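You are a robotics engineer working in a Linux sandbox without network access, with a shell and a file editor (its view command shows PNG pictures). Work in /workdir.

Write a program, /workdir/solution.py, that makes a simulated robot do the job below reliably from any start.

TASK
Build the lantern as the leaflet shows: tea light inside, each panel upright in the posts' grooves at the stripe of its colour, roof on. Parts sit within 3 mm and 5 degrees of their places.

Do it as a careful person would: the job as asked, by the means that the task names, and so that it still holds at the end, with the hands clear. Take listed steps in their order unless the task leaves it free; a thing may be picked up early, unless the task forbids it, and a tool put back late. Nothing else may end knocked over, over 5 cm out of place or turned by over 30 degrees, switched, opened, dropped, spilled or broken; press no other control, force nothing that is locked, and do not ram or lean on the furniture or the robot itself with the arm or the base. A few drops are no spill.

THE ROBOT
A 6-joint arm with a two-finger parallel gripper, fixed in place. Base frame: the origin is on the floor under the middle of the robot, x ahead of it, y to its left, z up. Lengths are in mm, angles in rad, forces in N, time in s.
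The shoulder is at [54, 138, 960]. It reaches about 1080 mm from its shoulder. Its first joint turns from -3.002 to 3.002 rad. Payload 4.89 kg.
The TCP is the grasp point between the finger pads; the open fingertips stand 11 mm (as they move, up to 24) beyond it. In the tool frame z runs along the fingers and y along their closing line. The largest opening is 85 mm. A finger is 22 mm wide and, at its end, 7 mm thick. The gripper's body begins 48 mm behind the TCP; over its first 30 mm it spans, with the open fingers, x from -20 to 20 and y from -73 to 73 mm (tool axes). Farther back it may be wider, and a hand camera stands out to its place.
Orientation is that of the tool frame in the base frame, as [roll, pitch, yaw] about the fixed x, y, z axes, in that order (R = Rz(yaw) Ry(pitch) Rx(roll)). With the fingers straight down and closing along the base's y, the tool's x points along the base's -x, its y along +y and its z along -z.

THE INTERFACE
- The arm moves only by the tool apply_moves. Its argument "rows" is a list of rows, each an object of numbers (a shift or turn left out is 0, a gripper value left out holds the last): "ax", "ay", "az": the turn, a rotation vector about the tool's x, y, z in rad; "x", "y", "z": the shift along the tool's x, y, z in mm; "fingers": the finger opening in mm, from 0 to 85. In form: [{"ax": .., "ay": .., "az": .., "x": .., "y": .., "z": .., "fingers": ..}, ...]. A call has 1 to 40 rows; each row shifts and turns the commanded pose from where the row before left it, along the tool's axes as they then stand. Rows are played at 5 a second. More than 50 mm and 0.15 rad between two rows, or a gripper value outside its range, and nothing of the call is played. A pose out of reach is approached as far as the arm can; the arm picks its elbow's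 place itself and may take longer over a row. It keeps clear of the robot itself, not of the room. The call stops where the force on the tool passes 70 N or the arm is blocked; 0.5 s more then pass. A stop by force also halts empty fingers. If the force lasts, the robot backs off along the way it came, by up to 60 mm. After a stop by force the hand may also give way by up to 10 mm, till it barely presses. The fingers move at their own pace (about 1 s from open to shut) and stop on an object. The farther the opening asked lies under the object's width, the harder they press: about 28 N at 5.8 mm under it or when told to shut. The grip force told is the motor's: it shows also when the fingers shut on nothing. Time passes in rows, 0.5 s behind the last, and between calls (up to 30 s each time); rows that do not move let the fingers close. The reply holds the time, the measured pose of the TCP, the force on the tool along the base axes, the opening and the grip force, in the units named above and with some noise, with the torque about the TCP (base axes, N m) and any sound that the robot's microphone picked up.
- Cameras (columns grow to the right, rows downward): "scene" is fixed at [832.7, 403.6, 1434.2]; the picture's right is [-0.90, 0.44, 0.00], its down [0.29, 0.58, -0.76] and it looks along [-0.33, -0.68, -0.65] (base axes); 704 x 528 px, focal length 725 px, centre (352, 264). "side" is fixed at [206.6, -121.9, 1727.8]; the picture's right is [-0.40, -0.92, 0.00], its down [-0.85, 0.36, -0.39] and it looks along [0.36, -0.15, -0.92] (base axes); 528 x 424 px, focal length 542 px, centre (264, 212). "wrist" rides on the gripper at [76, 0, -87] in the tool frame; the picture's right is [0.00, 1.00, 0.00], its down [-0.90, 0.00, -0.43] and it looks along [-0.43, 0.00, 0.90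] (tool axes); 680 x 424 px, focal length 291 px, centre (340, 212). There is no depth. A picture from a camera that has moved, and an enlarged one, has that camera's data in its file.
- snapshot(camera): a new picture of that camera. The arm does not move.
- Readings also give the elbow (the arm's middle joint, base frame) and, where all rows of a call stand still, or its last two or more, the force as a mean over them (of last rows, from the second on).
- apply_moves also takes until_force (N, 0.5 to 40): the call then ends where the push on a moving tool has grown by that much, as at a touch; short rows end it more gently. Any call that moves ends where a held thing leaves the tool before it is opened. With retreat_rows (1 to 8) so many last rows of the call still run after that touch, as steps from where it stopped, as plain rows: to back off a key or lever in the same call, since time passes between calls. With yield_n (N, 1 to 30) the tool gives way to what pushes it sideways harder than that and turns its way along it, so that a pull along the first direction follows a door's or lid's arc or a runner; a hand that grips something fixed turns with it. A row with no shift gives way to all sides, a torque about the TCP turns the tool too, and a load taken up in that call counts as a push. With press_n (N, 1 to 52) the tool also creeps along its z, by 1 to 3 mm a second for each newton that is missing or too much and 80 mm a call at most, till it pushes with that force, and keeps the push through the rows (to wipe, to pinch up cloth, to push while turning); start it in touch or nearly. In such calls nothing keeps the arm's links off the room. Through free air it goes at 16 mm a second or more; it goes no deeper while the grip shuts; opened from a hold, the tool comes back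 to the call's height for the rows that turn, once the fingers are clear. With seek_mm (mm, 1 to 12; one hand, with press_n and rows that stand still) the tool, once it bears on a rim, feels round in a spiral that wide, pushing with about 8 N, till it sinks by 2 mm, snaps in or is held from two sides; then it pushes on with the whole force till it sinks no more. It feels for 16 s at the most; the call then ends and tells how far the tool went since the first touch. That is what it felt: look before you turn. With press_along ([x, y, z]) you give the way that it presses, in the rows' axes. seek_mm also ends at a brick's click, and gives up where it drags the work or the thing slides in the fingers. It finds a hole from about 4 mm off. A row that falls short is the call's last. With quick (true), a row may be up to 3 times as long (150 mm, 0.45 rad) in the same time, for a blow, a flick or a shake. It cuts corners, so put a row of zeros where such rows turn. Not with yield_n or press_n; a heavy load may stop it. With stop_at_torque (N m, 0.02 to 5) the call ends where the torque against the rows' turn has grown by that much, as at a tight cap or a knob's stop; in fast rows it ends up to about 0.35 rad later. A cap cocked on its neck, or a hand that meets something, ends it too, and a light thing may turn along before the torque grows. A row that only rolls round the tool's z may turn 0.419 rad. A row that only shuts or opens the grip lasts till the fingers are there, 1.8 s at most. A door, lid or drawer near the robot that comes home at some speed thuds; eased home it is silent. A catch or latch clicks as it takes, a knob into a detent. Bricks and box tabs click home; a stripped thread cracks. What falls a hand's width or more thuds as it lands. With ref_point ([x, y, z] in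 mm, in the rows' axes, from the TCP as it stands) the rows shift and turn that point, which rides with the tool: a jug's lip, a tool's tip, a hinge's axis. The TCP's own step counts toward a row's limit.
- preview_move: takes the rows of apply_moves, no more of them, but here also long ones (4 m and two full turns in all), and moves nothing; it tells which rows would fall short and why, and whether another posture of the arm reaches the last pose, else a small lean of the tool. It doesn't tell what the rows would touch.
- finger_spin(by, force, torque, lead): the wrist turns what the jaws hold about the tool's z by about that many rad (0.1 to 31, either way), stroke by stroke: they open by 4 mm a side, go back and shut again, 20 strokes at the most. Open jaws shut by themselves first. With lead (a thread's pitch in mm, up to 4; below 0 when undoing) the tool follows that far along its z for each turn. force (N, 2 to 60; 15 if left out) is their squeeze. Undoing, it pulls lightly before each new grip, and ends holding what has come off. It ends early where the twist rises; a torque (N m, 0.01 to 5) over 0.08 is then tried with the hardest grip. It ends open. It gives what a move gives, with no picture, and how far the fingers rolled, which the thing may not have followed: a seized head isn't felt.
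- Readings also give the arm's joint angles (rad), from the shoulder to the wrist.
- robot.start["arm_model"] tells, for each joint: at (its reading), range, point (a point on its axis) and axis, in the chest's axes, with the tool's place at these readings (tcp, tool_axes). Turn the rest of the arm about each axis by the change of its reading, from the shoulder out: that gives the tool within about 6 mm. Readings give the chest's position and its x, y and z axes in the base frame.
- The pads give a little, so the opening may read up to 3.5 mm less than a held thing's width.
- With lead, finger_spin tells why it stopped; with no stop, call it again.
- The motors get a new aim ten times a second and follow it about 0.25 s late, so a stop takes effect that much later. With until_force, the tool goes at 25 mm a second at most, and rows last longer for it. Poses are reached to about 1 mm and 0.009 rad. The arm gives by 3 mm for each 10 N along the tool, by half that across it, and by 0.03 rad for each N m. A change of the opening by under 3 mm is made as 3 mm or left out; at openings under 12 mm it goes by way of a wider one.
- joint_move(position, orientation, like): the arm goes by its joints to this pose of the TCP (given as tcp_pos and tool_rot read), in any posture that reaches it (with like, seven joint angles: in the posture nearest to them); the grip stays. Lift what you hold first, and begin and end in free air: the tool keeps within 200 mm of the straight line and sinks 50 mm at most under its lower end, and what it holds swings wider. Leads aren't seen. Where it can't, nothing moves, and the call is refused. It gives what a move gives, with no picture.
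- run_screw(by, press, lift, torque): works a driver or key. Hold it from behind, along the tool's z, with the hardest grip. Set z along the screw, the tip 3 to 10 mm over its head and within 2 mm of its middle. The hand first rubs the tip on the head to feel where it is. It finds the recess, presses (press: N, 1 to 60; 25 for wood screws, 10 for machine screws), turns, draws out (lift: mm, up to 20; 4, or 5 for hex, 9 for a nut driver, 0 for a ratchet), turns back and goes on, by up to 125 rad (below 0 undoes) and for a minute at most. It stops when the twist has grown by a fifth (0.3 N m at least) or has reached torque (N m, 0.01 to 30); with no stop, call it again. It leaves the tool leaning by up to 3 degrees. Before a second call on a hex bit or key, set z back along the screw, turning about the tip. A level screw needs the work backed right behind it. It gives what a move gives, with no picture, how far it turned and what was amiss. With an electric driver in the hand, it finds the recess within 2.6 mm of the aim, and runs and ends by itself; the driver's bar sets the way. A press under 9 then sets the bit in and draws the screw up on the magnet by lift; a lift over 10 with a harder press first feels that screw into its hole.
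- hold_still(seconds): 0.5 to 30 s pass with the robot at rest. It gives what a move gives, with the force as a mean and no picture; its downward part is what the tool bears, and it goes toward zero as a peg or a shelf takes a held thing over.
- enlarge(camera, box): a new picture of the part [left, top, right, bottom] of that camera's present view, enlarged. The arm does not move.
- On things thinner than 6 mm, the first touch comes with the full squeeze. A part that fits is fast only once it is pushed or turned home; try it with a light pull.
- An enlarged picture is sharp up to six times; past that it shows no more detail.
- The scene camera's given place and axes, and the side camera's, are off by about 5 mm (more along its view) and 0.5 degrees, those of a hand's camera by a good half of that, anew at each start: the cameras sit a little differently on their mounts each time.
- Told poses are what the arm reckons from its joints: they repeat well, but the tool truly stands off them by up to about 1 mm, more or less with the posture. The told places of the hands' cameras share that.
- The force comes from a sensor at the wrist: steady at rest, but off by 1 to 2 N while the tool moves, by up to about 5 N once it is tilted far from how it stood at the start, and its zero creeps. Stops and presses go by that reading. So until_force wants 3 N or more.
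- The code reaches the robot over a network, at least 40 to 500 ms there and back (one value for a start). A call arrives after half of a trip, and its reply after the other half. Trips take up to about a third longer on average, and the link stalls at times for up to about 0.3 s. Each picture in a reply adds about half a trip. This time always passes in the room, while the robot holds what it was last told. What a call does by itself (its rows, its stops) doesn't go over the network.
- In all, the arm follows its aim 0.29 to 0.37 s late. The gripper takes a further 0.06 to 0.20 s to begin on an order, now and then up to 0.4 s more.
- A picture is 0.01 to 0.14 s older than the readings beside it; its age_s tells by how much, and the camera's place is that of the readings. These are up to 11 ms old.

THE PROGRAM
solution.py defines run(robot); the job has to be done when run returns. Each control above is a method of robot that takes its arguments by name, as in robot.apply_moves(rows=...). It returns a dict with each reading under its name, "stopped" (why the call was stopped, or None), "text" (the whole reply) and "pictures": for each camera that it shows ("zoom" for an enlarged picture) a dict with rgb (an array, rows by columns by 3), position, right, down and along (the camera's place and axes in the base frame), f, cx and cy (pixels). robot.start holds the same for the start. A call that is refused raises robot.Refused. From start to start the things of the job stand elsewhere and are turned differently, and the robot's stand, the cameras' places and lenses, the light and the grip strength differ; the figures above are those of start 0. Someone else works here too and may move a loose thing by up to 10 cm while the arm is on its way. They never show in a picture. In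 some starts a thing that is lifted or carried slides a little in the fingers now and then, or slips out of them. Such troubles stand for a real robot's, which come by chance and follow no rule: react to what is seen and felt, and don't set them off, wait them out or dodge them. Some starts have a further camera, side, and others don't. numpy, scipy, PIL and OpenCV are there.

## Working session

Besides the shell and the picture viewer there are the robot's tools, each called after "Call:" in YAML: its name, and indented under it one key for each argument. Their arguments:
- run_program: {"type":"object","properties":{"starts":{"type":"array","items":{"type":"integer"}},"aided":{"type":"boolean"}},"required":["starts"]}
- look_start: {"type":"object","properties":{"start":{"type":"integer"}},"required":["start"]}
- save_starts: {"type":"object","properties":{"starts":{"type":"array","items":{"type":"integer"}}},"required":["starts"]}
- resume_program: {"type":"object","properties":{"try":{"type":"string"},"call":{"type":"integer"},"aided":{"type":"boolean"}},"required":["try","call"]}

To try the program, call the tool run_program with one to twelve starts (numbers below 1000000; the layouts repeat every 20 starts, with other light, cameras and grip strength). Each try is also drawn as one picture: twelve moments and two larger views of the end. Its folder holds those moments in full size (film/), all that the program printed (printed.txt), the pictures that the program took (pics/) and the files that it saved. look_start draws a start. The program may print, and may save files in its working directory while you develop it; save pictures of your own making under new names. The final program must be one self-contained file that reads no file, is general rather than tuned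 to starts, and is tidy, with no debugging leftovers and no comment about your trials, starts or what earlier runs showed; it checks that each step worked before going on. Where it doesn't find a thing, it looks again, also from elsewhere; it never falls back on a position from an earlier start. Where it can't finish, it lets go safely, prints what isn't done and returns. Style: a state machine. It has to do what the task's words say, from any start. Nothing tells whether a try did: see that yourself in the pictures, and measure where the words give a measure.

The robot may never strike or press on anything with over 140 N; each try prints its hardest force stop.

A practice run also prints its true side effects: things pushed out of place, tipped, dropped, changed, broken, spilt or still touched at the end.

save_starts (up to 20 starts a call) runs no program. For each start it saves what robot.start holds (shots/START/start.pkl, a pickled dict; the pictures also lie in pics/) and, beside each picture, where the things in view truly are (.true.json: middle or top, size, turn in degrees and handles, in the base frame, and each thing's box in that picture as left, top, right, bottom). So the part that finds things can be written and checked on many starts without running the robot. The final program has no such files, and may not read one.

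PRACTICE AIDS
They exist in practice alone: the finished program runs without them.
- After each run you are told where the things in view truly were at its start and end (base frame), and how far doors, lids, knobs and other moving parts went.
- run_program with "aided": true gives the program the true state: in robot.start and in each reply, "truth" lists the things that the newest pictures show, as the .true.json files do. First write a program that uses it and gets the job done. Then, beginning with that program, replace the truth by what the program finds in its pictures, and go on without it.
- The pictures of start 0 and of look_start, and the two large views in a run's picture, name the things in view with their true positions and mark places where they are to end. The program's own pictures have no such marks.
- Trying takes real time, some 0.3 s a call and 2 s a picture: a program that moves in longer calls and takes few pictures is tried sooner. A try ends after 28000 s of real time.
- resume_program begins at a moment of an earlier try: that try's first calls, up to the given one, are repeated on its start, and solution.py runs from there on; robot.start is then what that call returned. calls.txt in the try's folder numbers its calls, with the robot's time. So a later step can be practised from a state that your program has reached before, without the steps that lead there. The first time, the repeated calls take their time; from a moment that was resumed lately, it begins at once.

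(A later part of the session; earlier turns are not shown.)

View /workdir/pics/a.png

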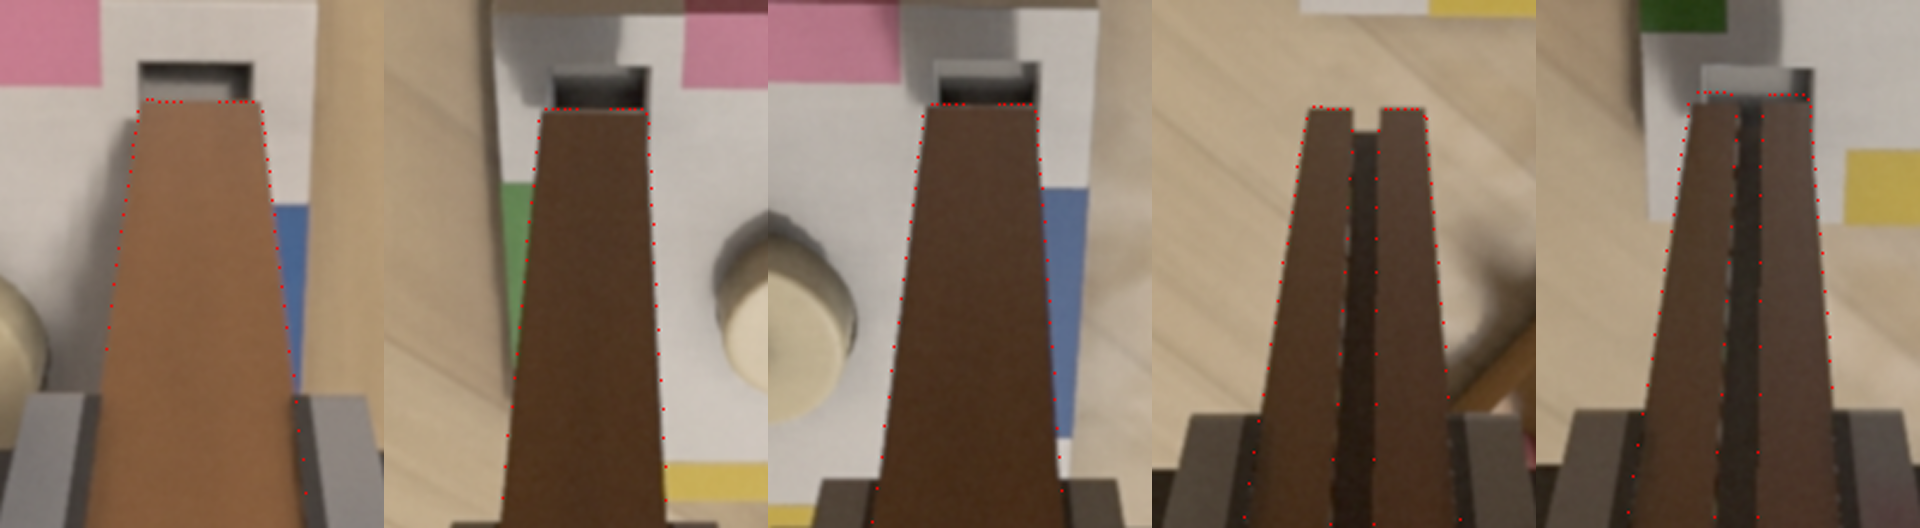

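```bash
cd /workdir; ls; cat build.sh; wc -l src/*.py; cat src/a_geometry.py src/b_vision.py
```

```text
build.sh
dev
dump.py
dump.txt
dump2.py
pics
runs
shots
solution.py
src
start0
#!/bin/bash
cd /workdir; cat src/[a-z]_*.py > solution.py
[ "$1" = final ] || cat dev/hook.py >> solution.py
python3 -c "import ast;ast.parse(open('solution.py').read())" && wc -l solution.py
   91 src/a_geometry.py
  317 src/b_vision.py
   90 src/c_parts.py
  178 src/d_arm.py
  493 src/e_job.py
 1169 total
"""Builds the lantern: tea light, four grooved posts, four panels, roof.

Parts are found by colour patterns and measured by fitting their edges in
pictures of the hand camera. Poses are 4 x 4 matrices, in mm and rad.
"""
from functools import cached_property
from itertools import product
from typing import NamedTuple

import cv2
import numpy as np
from scipy.ndimage import median_filter
from scipy.optimize import linear_sum_assignment
from scipy.spatial.transform import Rotation

QUARTER = np.pi / 2
UP = np.array([0.0, 0.0, 1.0])


# ---------------------------------------------------------------- poses

def frame(position=(0, 0, 0), turn=(0, 0, 0)):
    """The pose (or poses) with this position and rotation vector."""
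    position, turn = np.broadcast_arrays(np.array(position, float), np.array(turn, float))
    pose = np.zeros(position.shape[:-1] + (4, 4))
    pose[..., :3, :3] = Rotation.from_rotvec(turn.copy()).as_matrix()
    pose[..., :3, 3] = position
    pose[..., 3, 3] = 1
    return pose


def from_axes(position, axes):
    pose = frame(position)
    pose[:3, :3] = Rotation.from_matrix(np.transpose(axes)).as_matrix()
    return pose


def upright(x=0, y=0, z=0, yaw=0):
    return frame((x, y, z), (0, 0, yaw))


def inverse(pose):
    return np.linalg.inv(pose)


def place(pose, points):
    return np.asarray(points, float) @ pose[:3, :3].T + pose[:3, 3]


def origin(pose):
    return pose[:3, 3].copy()


def turn_of(pose):
    return Rotation.from_matrix(pose[:3, :3]).as_rotvec()


def yaw_of(pose):
    return np.arctan2(pose[1, 0], pose[0, 0])


def lean_of(pose):
    return np.arccos(np.clip(pose[2, 2], -1, 1))


def lifted(pose, height):
    return frame((0, 0, height)) @ pose


def length(vector):
    return float(np.linalg.norm(vector))


def gap(one, other):
    """The distance and the angle between two poses."""
    return length(origin(one) - origin(other)), length(turn_of(inverse(one) @ other))


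def grid(*axes):
    return np.array(list(product(*map(np.atleast_1d, axes))), float)


def circle(radius, z, count=12):
    angles = np.linspace(0, 2 * np.pi, count, endpoint=False)
    return np.c_[radius * np.cos(angles), radius * np.sin(angles), np.full(count, z)]


def fourfold(points):
    return np.concatenate([place(upright(yaw=k * QUARTER), points) for k in range(4)])


# ---------------------------------------------------------------- pictures

class Shot:
    """A picture with its camera; mount corrects the camera's told pose."""

    def __init__(self, picture, mount=np.eye(4), wood=None):
        self.told = from_axes(picture["position"], [picture[k] for k in ("right", "down", "along")])
        self.eye = self.told @ mount
        self.focal = picture["f"]
        self.centre = np.array([picture["cx"], picture["cy"]]) - 0.5
        self.rgb = cv2.GaussianBlur(picture["rgb"].astype(np.float32), (0, 0), 0.8)
        self.size = np.array(self.rgb.shape[1::-1])
        self.wood = wood
        self.covers = []

    def project(self, points, eye=None):
        local = place(inverse(self.eye if eye is None else eye), points)
        return local[..., :2] / np.maximum(local[..., 2:], 1) * self.focal + self.centre

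    def scale(self, points):
        """Pixels for each mm at these points."""
        return self.focal / np.maximum(place(inverse(self.eye), points)[..., 2], 1)

    def sees(self, points, solids=()):
        """Which points are in the picture and behind no box, given as (pose, half sizes)."""
        pixels = self.project(points)
        seen = np.all((pixels > 4) & (pixels < self.size - 5), axis=1)
        for pose, half in [*solids, *self.covers]:
            start = place(inverse(pose), points)
            ray = place(inverse(pose), origin(self.eye)) - start + 1e-9
            low, high = (-np.array(half) - start) / ray, (np.array(half) - start) / ray
            enter, leave = np.minimum(low, high).max(1), np.maximum(low, high).min(1)
            seen &= (leave < np.maximum(enter, 0)) | (enter > 1)
        return seen

    def normals(self, points, tangents):
        along = self.project(points + 0.1 * tangents) - self.project(points)
        along /= np.linalg.norm(along, axis=-1, keepdims=True) + 1e-12
        return along[..., ::-1] * [1, -1]

    def edges_near(self, pixels, normals, reach):
        """For each pixel, the offset along its normal to the likeliest edge, or nan."""
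        span = np.ceil(reach.max()) + 2
        steps = np.arange(-span, span + 0.1, 0.5)
        line = pixels[:, None] + normals[:, None] * steps[:, None]
        along = (normals[:, ::-1] * [1, -1])[:, None]
        profile = np.mean([sample(self.rgb, line + k * along) for k in (-3, -1.5, 0, 1.5, 3)], axis=0)
        slope = np.linalg.norm(profile[:, 4:] - profile[:, :-4], axis=2)
        left, middle, right, steps = slope[:, :-2], slope[:, 1:-1], slope[:, 2:], steps[3:-3]
        nearness = steps / reach[:, None]
        merit = middle / (middle + 12) * np.exp(-1.2 * nearness ** 2)
        merit *= (middle >= left) & (middle > right) & (middle > 4) & (abs(nearness) <= 1)
        best = np.arange(len(pixels)), merit.argmax(1)
        bend = np.minimum(left[best] - 2 * middle[best] + right[best], -1e-6)
        offset = steps[best[1]] + 0.25 * (left[best] - right[best]) / bend
        return np.where(merit[best] > 0, offset, np.nan)

    def tone(self, points):
        """The mean of the logarithms of red, green and blue at these points."""
        return np.log(sample(self.rgb, self.project(points)[None])[0] + 12).mean(0)

    def edge_maps(self, reach):
        """For each of eight normals, how surely such an edge lies within reach pixels."""
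        gx, gy = (cv2.Sobel(20 * np.sqrt(self.rgb + 6), -1, *order, scale=0.125) for order in ((1, 0), (0, 1)))
        xx, xy, yy = (gx * gx).sum(2), (gx * gy).sum(2), (gy * gy).sum(2)
        power = xx + yy + 1e-6
        kernel = cv2.getStructuringElement(cv2.MORPH_ELLIPSE, (2 * round(reach) + 1,) * 2)
        maps = []
        for angle in np.arange(8) * np.pi / 4:
            match = ramp(((xx - yy) * np.cos(angle) + 2 * xy * np.sin(angle)) / power, 0.6, 0.85)
            near = cv2.dilate((match * power / (power + 16)).astype(np.float32), kernel)
            maps.append(cv2.GaussianBlur(near, (0, 0), 0.5 + 0.5 * reach))
        return maps

    @cached_property
    def chroma(self):
        red, green, blue = np.moveaxis(np.log(self.rgb + 6), 2, 0)
        return np.dstack([green - red, blue - green])

    def wood_chroma(self):
        """The commonest light, warm tint: the table, as this camera renders it."""
        tints = self.chroma[self.rgb.mean(2) > 90]
        tint = np.array([-0.17, -0.3])
        for radius in (0.14, 0.08, 0.04):
            near = tints[np.linalg.norm(tints - tint, axis=1) < radius]
            tint = np.median(near, axis=0) if len(near) > 500 else tint
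        return tint

    @cached_property
    def colours(self):
        """For each colour's name, how much each pixel has that colour (0 to 1)."""
        wood = self.wood_chroma() if self.wood is None else self.wood
        a, b = np.moveaxis(self.chroma - wood.astype(np.float32), 2, 0)
        light = self.rgb.mean(2)
        return {
            "yellow": ramp(b, -0.25, -0.45) * ramp(abs(a + 0.05), 0.26, 0.18) * ramp(light, 25, 40),
            "green": ramp(a - 0.3 * b, 0.25, 0.4) * ramp(a, 0.15, 0.25) * ramp(a - b, 0.2, 0.35),
            "blue": ramp(b, 0.36, 0.48) * ramp(a, 0.0, 0.12) * ramp(light, 14, 22),
            "pink": ramp(b - a, 0.3, 0.45) * ramp(a, -0.12, -0.25) * ramp(light, 25, 40),
            "white": ramp(np.hypot(a - 0.12, b - 0.24), 0.17, 0.1) * ramp(light, 55, 85),
            "brown": ramp(a, -0.07, -0.14) * ramp(b - a, 0.42, 0.3) * ramp(b - a, -0.25, -0.12),
            "cream": ramp(a - 0.4 * b, 0.015, 0.045) * ramp(abs(b), 0.2, 0.12) * ramp(light, 55, 85),
            "flame": ramp(b, -0.08, -0.25) * ramp(abs(a + 0.07), 0.25, 0.15) * ramp(light, 40, 60),
        }

    def share(self, colour, points, solids=()):
        """The share of the visible points that have this colour; nan if few are visible."""
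        seen = self.sees(points, solids)
        if seen.mean() < 0.25:
            return np.nan
        return float(sample(self.colours[colour], self.project(points[seen])[None]).mean())


def ramp(values, zero, one):
    return np.clip((values - zero) / (one - zero), 0, 1)


def sample(image, pixels):
    return cv2.remap(image, pixels.astype(np.float32), None, cv2.INTER_LINEAR)


# ---------------------------------------------------------------- searching by colour

def search(shot, pattern, level, middle, radius, yaws, cell=3.0, count=3):
    """The best (score, pose) of a pattern that stands at this level, near middle.

    A pattern is a list of patches (colours, inside, outside): one of the colours
    shows at the points inside and not at the points outside.
    """
    pad = int(max(np.linalg.norm(np.vstack(patch[1:])[:, :2], axis=1).max() for patch in pattern) / cell) + 2
    half = int(radius / cell)
    side = 2 * half + 1
    steps = np.arange(-half - pad, half + pad + 1) * cell
    floor = np.dstack(np.meshgrid(middle[0] + steps, middle[1] + steps, level, indexing="ij"))
    layers = {}

    def mean_over(colour, points):
        total = np.zeros((side, side), np.float32)
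        for (i, j), z in zip(np.rint(points[:, :2] / cell).astype(int) + pad, points[:, 2].round()):
            if (colour, z) not in layers:
                layers[colour, z] = sample(shot.colours[colour], shot.project(floor + z * UP))
            total += layers[colour, z][i:i + side, j:j + side]
        return total / max(len(points), 1)

    scores = np.zeros((len(yaws), side, side), np.float32)
    for score, yaw in zip(scores, yaws):
        turned = upright(yaw=yaw)
        for colours, inside, outside in pattern:
            contrast = [mean_over(c, place(turned, inside)) - mean_over(c, place(turned, outside)) for c in colours]
            score += np.max(contrast, axis=0).clip(0) / len(pattern)
    found = []
    for _ in range(count):
        k, i, j = np.unravel_index(scores.argmax(), scores.shape)
        found.append((float(scores[k, i, j]), upright(*floor[i + pad, j + pad], yaws[k])))
        near = int(24 / cell)
        scores[:, max(i - near, 0):i + near + 1, max(j - near, 0):j + near + 1] = 0
    return found


# ---------------------------------------------------------------- measuring by edges

def lines(corners, spacing, closed=False):
    """Edge samples (point, tangent) along a chain of corners."""
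    corners = np.array(corners, float)
    edges = []
    for start, end in zip(corners, np.roll(corners, -1, axis=0) if closed else corners[1:]):
        count = max(2, round(length(end - start) / spacing))
        edges += [(start + (end - start) * (k + 1) / (count + 1), (end - start) / length(end - start))
                  for k in range(count)]
    return np.array(edges)


def ring(radius, z, count):
    points = circle(radius, z, count)
    return np.stack([points, np.cross(UP, points) / radius], axis=1)


def moved(pose, edges):
    return np.stack([place(pose, edges[:, 0]), edges[:, 1] @ pose[:3, :3].T], axis=1)


def all_round(edges):
    return np.concatenate([moved(upright(yaw=k * QUARTER), edges) for k in range(4)])


def carried(pose, solids):
    return [(pose @ box, half) for box, half in solids]


def adjust(views, model, spread, reaches, start=0):
    """Finds the unknowns that lay a model's edges on the pictures' edges.

    views holds (shot, visible); model(unknowns) gives the edges and each shot's
    camera pose; spread is how large each unknown is likely to be. Returns the
    unknowns and the share of the visible edges that the pictures bear out.
    """
    spread = np.array(spread, float)
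    free = np.flatnonzero(spread)
    unknowns = np.zeros(len(spread)) + start
    views = [(k, shot, seen) for k, (shot, seen) in enumerate(views) if seen.any()]
    if sum(seen.sum() for _, _, seen in views) < 12:
        return unknowns, 0.0

    def pixels(values):
        edges, eyes = model(values)
        return [shot.project(edges[seen, 0], eyes[k]) for k, shot, seen in views]

    for reach in reaches:
        edges, now = model(unknowns)[0], pixels(unknowns)
        normals = [shot.normals(edges[seen, 0], edges[seen, 1]) for _, shot, seen in views]
        scales = [shot.scale(edges[seen, 0]) for _, shot, seen in views]
        offsets = np.concatenate([view[1].edges_near(at, normal, np.maximum(reach * scale, 1.5))
                                  for view, at, normal, scale in zip(views, now, normals, scales)])
        now, normals, scales = map(np.concatenate, (now, normals, scales))
        found = ~np.isnan(offsets)
        nudges = np.diag(spread)[free] * 1e-3
        slopes = np.array([((np.concatenate(pixels(unknowns + nudge)) - now) * normals).sum(1) * 1e3
                           for nudge in nudges]).T[found]
        noise, width = (1 + 0.25 * scales)[found], np.maximum(0.3 * reach * scales, 0.5)[found]
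        step, misfit = np.zeros(len(free)), offsets[found]
        for _ in range(5):
            weighted = slopes.T / (1 + (misfit / width) ** 2) / noise ** 2
            step = np.linalg.solve(weighted @ slopes + np.eye(len(free)),
                                   weighted @ offsets[found] - unknowns[free] / spread[free])
            misfit = offsets[found] - slopes @ step
        unknowns[free] += step * spread[free]
    return unknowns, float(np.sum(abs(misfit) < 0.6 + 0.12 * scales[found]) / len(found))


def fit(shots, shape, guess, spread, reaches, solids=(), pivot=None, start=None):
    """The (quality, pose) that fits best, by shifts and turns of the guess in the pivot's axes."""
    pivot, start = (guess if given is None else given for given in (pivot, start))
    local = inverse(pivot) @ guess
    solids = [*solids, *carried(start, shape.solids)]
    views = [(shot, shot.sees(place(start, shape.edges[:, 0]), solids)) for shot in shots]

    def pose(unknowns):
        return pivot @ frame(unknowns[:3], unknowns[3:]) @ local

    def model(unknowns):
        return moved(pose(unknowns), shape.edges), [shot.eye for shot in shots]

    offset = inverse(pivot) @ start @ inverse(local)
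    unknowns, quality = adjust(views, model, spread, reaches, np.r_[origin(offset), turn_of(offset)])
    return quality, pose(unknowns)


def sweep(shot, shape, guess, offsets, step, solids=(), pivot=None, count=1):
    """The poses, of those at these offsets (about step mm apart), whose edges match best."""
    pivot = guess if pivot is None else pivot
    edges = shape.edges[shot.sees(place(guess, shape.edges[:, 0]), [*solids, *carried(guess, shape.solids)])]
    if len(edges) < 12:
        return [guess]
    edges = edges[::len(edges) // 150 + 1]
    nx, ny = shot.normals(*moved(guess, edges).transpose(1, 0, 2)).T
    kinds = np.rint(np.arctan2(ny, nx) * 8 / np.pi).astype(int) % 8
    maps = shot.edge_maps(0.5 * step * np.median(shot.scale(place(guess, edges[:, 0]))))
    poses = pivot @ frame(offsets[:, :3], offsets[:, 3:]) @ inverse(pivot) @ guess
    scores = []
    for batch in np.array_split(poses, len(poses) // 2000 + 1):
        points = edges[:, 0] @ batch[:, :3, :3].transpose(0, 2, 1) + batch[:, None, :3, 3]
        pixels = shot.project(points)
        scores.append(sum(sample(maps[kind], pixels[:, kinds == kind]).sum(1) for kind in set(kinds)))
    best = []
    for pose in poses[np.argsort(-np.concatenate(scores))[:300]]:
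        if all(abs(place(pose - other, edges[:, 0])).max() > 2.5 * step for other in best) and len(best) < count:
            best.append(pose)
    return best


def trace_strip(shot, colour, corners, poses, costs):
    """The best of these poses for a plate that shows edge-on, as a strip down the picture.

    corners are the plate's corners at the strip's top end, at its bend and at its bottom end.
    The strip has the colour, stands out from both sides and changes abruptly only at the corners.
    """
    known = place(poses[costs.argmin()], corners)
    (columns, rows), scales = shot.project(known).T, shot.scale(known)
    steps = np.arange(shot.size[1])
    middle = np.c_[np.interp(steps, rows, columns), steps]
    scale = np.interp(steps, rows, scales)

    def beside(image, offset):
        return sample(image, (middle + np.c_[offset * scale, 0 * scale])[None])[0]

    tone = np.log(shot.rgb + 12)
    centre = np.mean([beside(tone, offset) for offset in (-0.5, 0, 0.5)], axis=0)
    ridge = np.min([np.linalg.norm(beside(tone, side) - centre, axis=1) for side in (-2.6, 2.6)], axis=0)
    inside = 0.65 * beside(shot.colours[colour], 0) + 0.35 * ramp(ridge, 0.08, 0.2)
    covered = np.cumsum((inside - 0.4) / scale)
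    slope = np.gradient(centre, axis=0)
    jump = np.linalg.norm(slope - median_filter(slope, (17, 1)), axis=1)
    jump = jump / (jump + 0.025)
    broken = np.cumsum(ramp(jump, 0.45, 0.8))
    top, bend, bottom = shot.project(corners @ poses[:, :3, :3].transpose(0, 2, 1) + poses[:, None, :3, 3])[..., 1].T
    scores = np.interp(bottom, steps, covered) - np.interp(top, steps, covered) - costs
    scores += sum(3 * np.interp(row, steps[2:-2], jump[2:-2], 0, 0) for row in (top, bend, bottom))
    scores -= sum(np.interp(last - 3, steps, broken) - np.interp(first + 3, steps, broken)
                  for first, last in ((top, bend), (bend, bottom)))
    return poses[scores.argmax()]


def measure(shot, shape, guess, slack, solids=(), rise=0):
    """The (quality, pose) of an upright thing within slack mm of the guess."""
    steps = np.linspace(-slack, slack, 17)
    size = np.linalg.norm(shape.edges[:, 0, :2], axis=1).max()
    turning = len(shape.yaws) > 1
    offsets = grid(steps, steps, 0, 0, 0, steps / size if turning else 0)
    spread = (3, 3, rise, 0, 0, 0.05 * turning)
    return best_of(fit([shot], shape, start, spread, (1 + slack / 8, 1.5, 1, 0.7, 0.5), solids)
                   for start in sweep(shot, shape, guess, offsets, slack / 8, solids, count=2))


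def best_of(rated):
    return max(rated, key=lambda item: item[0])
```

```bash
cd /workdir; cat src/c_parts.py src/d_arm.py
```

```text
# ---------------------------------------------------------------- the things' shapes

class Shape(NamedTuple):
    """A thing's model, with its origin in the middle of its underside."""
    edges: np.ndarray
    solids: list
    pattern: list = []
    yaws: np.ndarray = np.zeros(1)


def block(half_x, half_y, bottom, top, x=0, y=0, yaw=0):
    return upright(x, y, (bottom + top) / 2, yaw), (half_x, half_y, (top - bottom) / 2)


def oblong(x0, x1, y0, y1, z, spacing):
    return lines([(x0, y0, z), (x1, y0, z), (x1, y1, z), (x0, y1, z)], spacing, closed=True)


def uprights(places, bottom, top, spacing):
    return np.concatenate([lines([(x, y, bottom), (x, y, top)], spacing) for x, y in places])


def disc(radius, bottom, top):
    return [block(0.96 * radius, 0.26 * radius, bottom, top, yaw=yaw) for yaw in np.arange(6) * np.pi / 6]


def combined(shape, members):
    """A shape together with further shapes, given as (pose, shape)."""
    return shape._replace(
        edges=np.concatenate([shape.edges, *(moved(pose, other.edges[::3]) for pose, other in members)]),
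        solids=shape.solids + [solid for pose, other in members for solid in carried(pose, other.solids)],
        pattern=shape.pattern + [(colours, place(pose, inside), place(pose, outside))
                                 for pose, other in members for colours, inside, outside in other.pattern])


COLOURS = ("yellow", "blue", "pink", "green")
SIDES = [upright(yaw=k * QUARTER) for k in range(4)]
DECK, RECESS_FLOOR, SOCKET_FLOOR, SOCKET = 24.0, 18.0, 8.0, 44.87
POST_HEIGHT, PANEL_HEIGHT, PANEL_HALF = 126.0, 109.0, 40.5
EAVES = SOCKET_FLOOR + POST_HEIGHT

STRIPE = grid(57, (-20, 0, 20), DECK)
BASE = Shape(
    edges=np.concatenate([ring(19.6, DECK, 32), all_round(np.concatenate([
        oblong(49.95, 64.1, -29.85, 29.85, DECK + 0.2, 3.1),
        oblong(SOCKET - 9.23, SOCKET + 9.23, SOCKET - 9.23, SOCKET + 9.23, DECK, 3.5),
        lines([(63.8, 30, DECK), (63.8, 63.8, DECK), (30, 63.8, DECK)], 3.1)]))]),
    solids=[block(63, 63, 0, DECK - 0.2)],
    pattern=[(("white",), circle(31, DECK), fourfold(grid(80, (-45, 0, 45), DECK)))]
    + [(COLOURS, place(side, STRIPE), place(side, [(38, -12, DECK), (38, 12, DECK), (57, -48, DECK), (57, 48, DECK)]))
       for side in SIDES],
    yaws=np.radians(np.arange(0, 90, 9)))

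TEA_LIGHT = Shape(
    edges=np.concatenate([ring(18.75, 16.5, 64), ring(19.05, 0.6, 64)]),
    solids=disc(18.5, 0, 15.5),
    pattern=[(("cream",), circle(13, 17), circle(29, 9)), (("flame",), grid(0, 0, (23, 26)), circle(14, 17))])

ROOF = Shape(
    edges=np.concatenate([ring(11.9, 48.3, 24), all_round(lines([(59.8, -59.8, 11), (59.8, 59.8, 11), (16, 16, 27)], 4))]),
    solids=[block(59, 59, 0, 10.5), block(35, 35, 0, 19), *disc(11.5, 30, 47.5)],
    pattern=[(("white",), fourfold(grid(50, (-50, -25, 0, 25), 14)), fourfold(grid(73, (-45, -15, 15, 45), 11))),
             (("brown",), circle(5, 48, 4), circle(36, 19))],
    yaws=BASE.yaws)

# PLAIN_POST is what a post shows whichever way it is turned; its grooves are on its +x and +y faces.
PLAIN_POST = Shape(
    edges=np.concatenate([uprights(grid((-9, 9), (-9, 9)), 3, POST_HEIGHT - 3, 5)] + [
        all_round(lines([(half, groove, z), (half, half, z), (groove, half, z)], 1.2))
        for half, groove, z in [(7.8, 3.1, POST_HEIGHT), (9, 1.9, POST_HEIGHT - 3), (9, 1.9, 3)]]),
    solids=[block(8.9, 8.9, 0, POST_HEIGHT - 3.2), block(7.7, 7.7, 0, POST_HEIGHT - 0.1)],
    pattern=[(("brown",), grid((-4, 4), (-4, 4), (100, 120)), grid((-28, 28), 0, POST_HEIGHT))])
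GROOVE = np.concatenate([
    lines([(x, y, POST_HEIGHT) for x, y in [(7.8, -3.05), (4.05, -3.05), (4.05, 3.05), (7.8, 3.05)]], 1.2),
    uprights([(9, -1.85), (9, 1.85)], 3, POST_HEIGHT - 3, 10)])
POST = PLAIN_POST._replace(edges=np.concatenate([PLAIN_POST.edges, GROOVE, moved(SIDES[1], GROOVE)]))

PANEL = Shape(
    edges=np.concatenate([
        uprights(grid((-PANEL_HALF, PANEL_HALF), (-1.5, 1.5)), 0, PANEL_HEIGHT, 6),
        *(lines([(-PANEL_HALF, y, PANEL_HEIGHT), (PANEL_HALF, y, PANEL_HEIGHT)], 4) for y in (-1.5, 1.5)),
        *(lines([(x, -1, z), (x, 1, z)], 0.3) for x, z in grid((-PANEL_HALF, PANEL_HALF), (0, PANEL_HEIGHT)))]),
    solids=[block(PANEL_HALF - 0.1, 1.4, 0.1, PANEL_HEIGHT - 0.1)],
    pattern=[(COLOURS, grid((-32, 0, 32), 0, (97, 105)), grid((-56, 56), 0, 103))])

HOLDER = Shape(oblong(-83, 83, -97, 97, 26, 5), [block(82.5, 96.5, 0, 25.5)], [], np.radians(np.arange(0, 360, 6)))
POST_SLOTS = [upright(-61, y, 8) for y in (-75, -25, 25, 75)]
PANEL_SLOTS = [frame((29, y, 8), (0.033, 0, 0)) for y in (-60, -20, 20, 60)]


# ---------------------------------------------------------------- the arm

LOW_MARGINS = np.array([0.1, 0.1, 0, 0.35, 0.1, 0.1, 0.25])     # kept from the joints' limits
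HIGH_MARGINS = np.array([0.1, 0.1, 0, 0.02, 0.1, 0.1, 0.25])


class Trouble(Exception):
    """A step did not work out."""


def downward(x=0, y=0, z=0, yaw=0, tilt=0):
    """The tool pointing down with its camera towards yaw, tilted away from the camera's side."""
    return upright(x, y, z, yaw) @ frame(turn=(np.pi, 0, 0)) @ frame(turn=(0, -tilt, 0))


def wrapped(angle):
    return (angle + np.pi) % (2 * np.pi) - np.pi


class Arm:
    """Moves the tool through poses and takes pictures with the hand camera."""

    def __init__(self, robot):
        start = robot.start
        self.robot, self.reading = robot, start
        self.joints = {key: np.array(value, float) for key, value in start["arm_model"].items()}
        self.chest = from_axes(start["chest position"], start["chest axes"])
        self.rest = self.chest @ from_axes(self.joints["tcp"], self.joints["tool_axes"])
        self.root = place(self.chest, self.joints["point"][0])
        self.aim = from_axes(start["tcp_pos"], self.rest[:3, :3].T)
        self.camera = Shot(start["pictures"]["wrist"])
        self.lens = inverse(self.aim) @ self.camera.told
        self.mount = np.eye(4)
        self.wood = None

    @property
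    def pose(self):
        return frame(self.reading["tcp_pos"], Rotation.from_euler("xyz", self.reading["tool_rot"]).as_rotvec())

    @property
    def width(self):
        return self.reading["grip_width"]

    def homeward(self, point):
        """The yaw that points from here to the robot."""
        return np.arctan2(self.root[1] - point[1], self.root[0] - point[0])

    def roll(self, pose):
        """About how far the wrist is rolled from its middle at this pose."""
        return wrapped(self.homeward(origin(pose)) - yaw_of(pose) - 0.25)

    def posture(self, pose):
        """The joint angles for this pose, or None if the arm cannot take it at ease."""
        at, (low, high) = self.joints["at"], self.joints["range"].T
        angles = at.copy()
        angles[0] += wrapped(self.homeward(origin(pose)) - self.homeward(origin(self.rest)))
        angles[-1] = self.roll(pose)
        for _ in range(25):
            link, pivots, axes = self.chest, [], []
            for point, axis, turn in zip(self.joints["point"], self.joints["axis"], angles - at):
                pivots.append(place(link, point))
                axes.append(link[:3, :3] @ axis)
                link = link @ frame(point, axis * turn) @ frame(-point)
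            tool = link @ inverse(self.chest) @ self.rest
            error = np.r_[origin(pose) - origin(tool), 300 * turn_of(pose @ inverse(tool))]
            if length(error) < 0.5:
                angles[-1] = wrapped(angles[-1])
                at_ease = (angles >= low + LOW_MARGINS) & (angles <= high - HIGH_MARGINS)
                return angles if at_ease.all() else None
            slopes = np.c_[np.cross(axes, origin(tool) - np.array(pivots)), 300 * np.array(axes)]
            step = slopes @ np.linalg.solve(slopes.T @ slopes + 100 * np.eye(6), error)
            angles += step / max(1, abs(step).max() / 0.4)
        return None

    def reaches(self, *poses):
        return all(self.posture(pose) is not None for pose in poses)

    def within_reach(self, pose):
        """The pose, drawn towards the robot as far as needed."""
        inward = upright(yaw=self.homeward(origin(pose)))[:3, 0]
        for distance in range(0, 400, 20):
            if self.reaches(frame(distance * inward) @ pose):
                return frame(distance * inward) @ pose
        raise Trouble("a place is out of reach")

    def rows_to(self, goal, pace):
        """Rows along a straight line, turning the way round that the wrist allows."""
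        start = self.aim
        swing = wrapped(self.homeward(origin(goal)) - self.homeward(origin(start))) + self.roll(start) - self.roll(goal)
        tilt = turn_of(inverse(upright(yaw=swing) @ start) @ goal)
        way = origin(goal) - origin(start)
        count = int(max(length(way) / pace, (abs(swing) + length(tilt)) / min(0.14, pace / 100))) + 1
        rows = []
        for share in np.arange(1, count + 1) / count:
            pose = upright(yaw=swing * share) @ start @ frame(turn=tilt * share)
            pose[:3, 3] = origin(start) + way * share
            step = inverse(self.aim) @ pose
            shift, turn = origin(step).round(1), turn_of(step).round(3)
            self.aim = self.aim @ frame(shift, turn)
            rows.append(dict(zip(("x", "y", "z", "ax", "ay", "az"), np.r_[shift, turn].tolist())))
        return rows

    def play(self, rows, **options):
        """Plays rows and keeps the commanded pose in step; tells whether all were played."""
        for first in range(0, len(rows), 40):
            self.reading = self.robot.apply_moves(rows=rows[first:first + 40], **options)
            if self.reading["stopped"]:
                self.aim = self.pose
                return False
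        distance, angle = gap(self.aim, self.pose)
        trust = 0.1 if distance < 1.5 and angle < 0.012 else 1.0 if distance > 6 or angle > 0.05 else 0.3
        drift = inverse(self.aim) @ self.pose
        self.aim = self.aim @ frame(trust * origin(drift), trust * turn_of(drift))
        return True

    def move(self, *goals, pace=45, opening=None):
        """Goes through free air, with a short rest at each goal."""
        rows = [row for goal in goals for row in self.rows_to(goal, pace) + [{"x": 0.0}]]
        if opening is not None:
            rows[0]["fingers"] = opening
        if not self.play(rows) or gap(self.pose, goals[-1])[0] > 6:
            raise Trouble(f"the arm did not get there ({self.reading['stopped']})")

    def feel(self, *goals, force, pace=5):
        """Goes slowly through the goals; tells whether it met nothing on the way."""
        return self.play([row for goal in goals for row in self.rows_to(goal, pace)], until_force=force)

    def trim(self, point):
        """Makes the next move take out the error that this point of the tool now has."""
        self.aim = frame(place(self.pose, point) - place(self.aim, point)) @ self.aim

    def travel(self, goal, height, opening=None):
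        """Goes to the goal by way of this height."""
        if gap(self.aim, goal)[0] < 1 and gap(self.aim, goal)[1] < 0.01 and opening is None:
            return
        corners = [lifted(pose, height - pose[2, 3]) for pose in (self.aim, goal) if pose[2, 3] < height - 1]
        self.move(*corners, goal, opening=opening)

    def grip(self, opening):
        self.play([{"fingers": opening}, {"x": 0.0}])

    def look(self, points=None, margin=0):
        """A picture of the hand camera, enlarged to these points and margin mm round them."""
        if points is None:
            picture = self.robot.snapshot(camera="wrist")["pictures"]["wrist"]
        else:
            self.camera.eye = self.pose @ self.lens @ self.mount
            pixels, size = self.camera.project(points), self.camera.size
            pads = margin * self.camera.scale(points)[:, None]
            low, high = (pixels - pads).min(0).clip(0, size), (pixels + pads).max(0).clip(0, size)
            span = size * np.clip(((high - low) / size).max(), 1 / 6, 1)
            corner = ((low + high - span) / 2).clip(0, size - span)
            box = np.r_[corner, corner + span].round().astype(int).tolist()
            picture = self.robot.enlarge(camera="wrist", box=box)["pictures"]["zoom"]
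        shot = Shot(picture, self.mount, self.wood)
        shot.tool = shot.told @ inverse(self.lens)
        shot.covers = carried(shot.tool, self.hand())
        return shot

    def hand(self):
        """The gripper as boxes in the tool frame."""
        half = self.width / 2
        return [block(14, 42, -130, -50)] + [solid for side in (-1, 1) for solid in (
            block(12.5, 8, -20, 25, y=side * (half + 8)), block(20, 26, -90, -18, y=side * (half + 27)))]


def clearance(tool, opening, solids):
    """How far the hand stays from these boxes."""
    half = opening / 2
    balls = np.array([(0, 0, -105, 40), (82, 0, -97, 24), (-45, 0, -100, 22), (0, 0, -165, 48),
                      *[(x, side * y, z, radius) for side in (-1, 1) for x, y, z, radius in [
                          (-5, half + 4, 18, 6), (5, half + 4, 18, 6), (0, half + 4, 0, 12),
                          (0, half + 22, -28, 11), (0, half / 2 + 40, -50, 12), (0, half / 4 + 52, -70, 13)]]])
    centres = place(tool, balls[:, :3])
    return min((np.min(np.linalg.norm((abs(place(inverse(pose), centres)) - size).clip(0), axis=1) - balls[:, 3])
                for pose, size in solids), default=np.inf)
```

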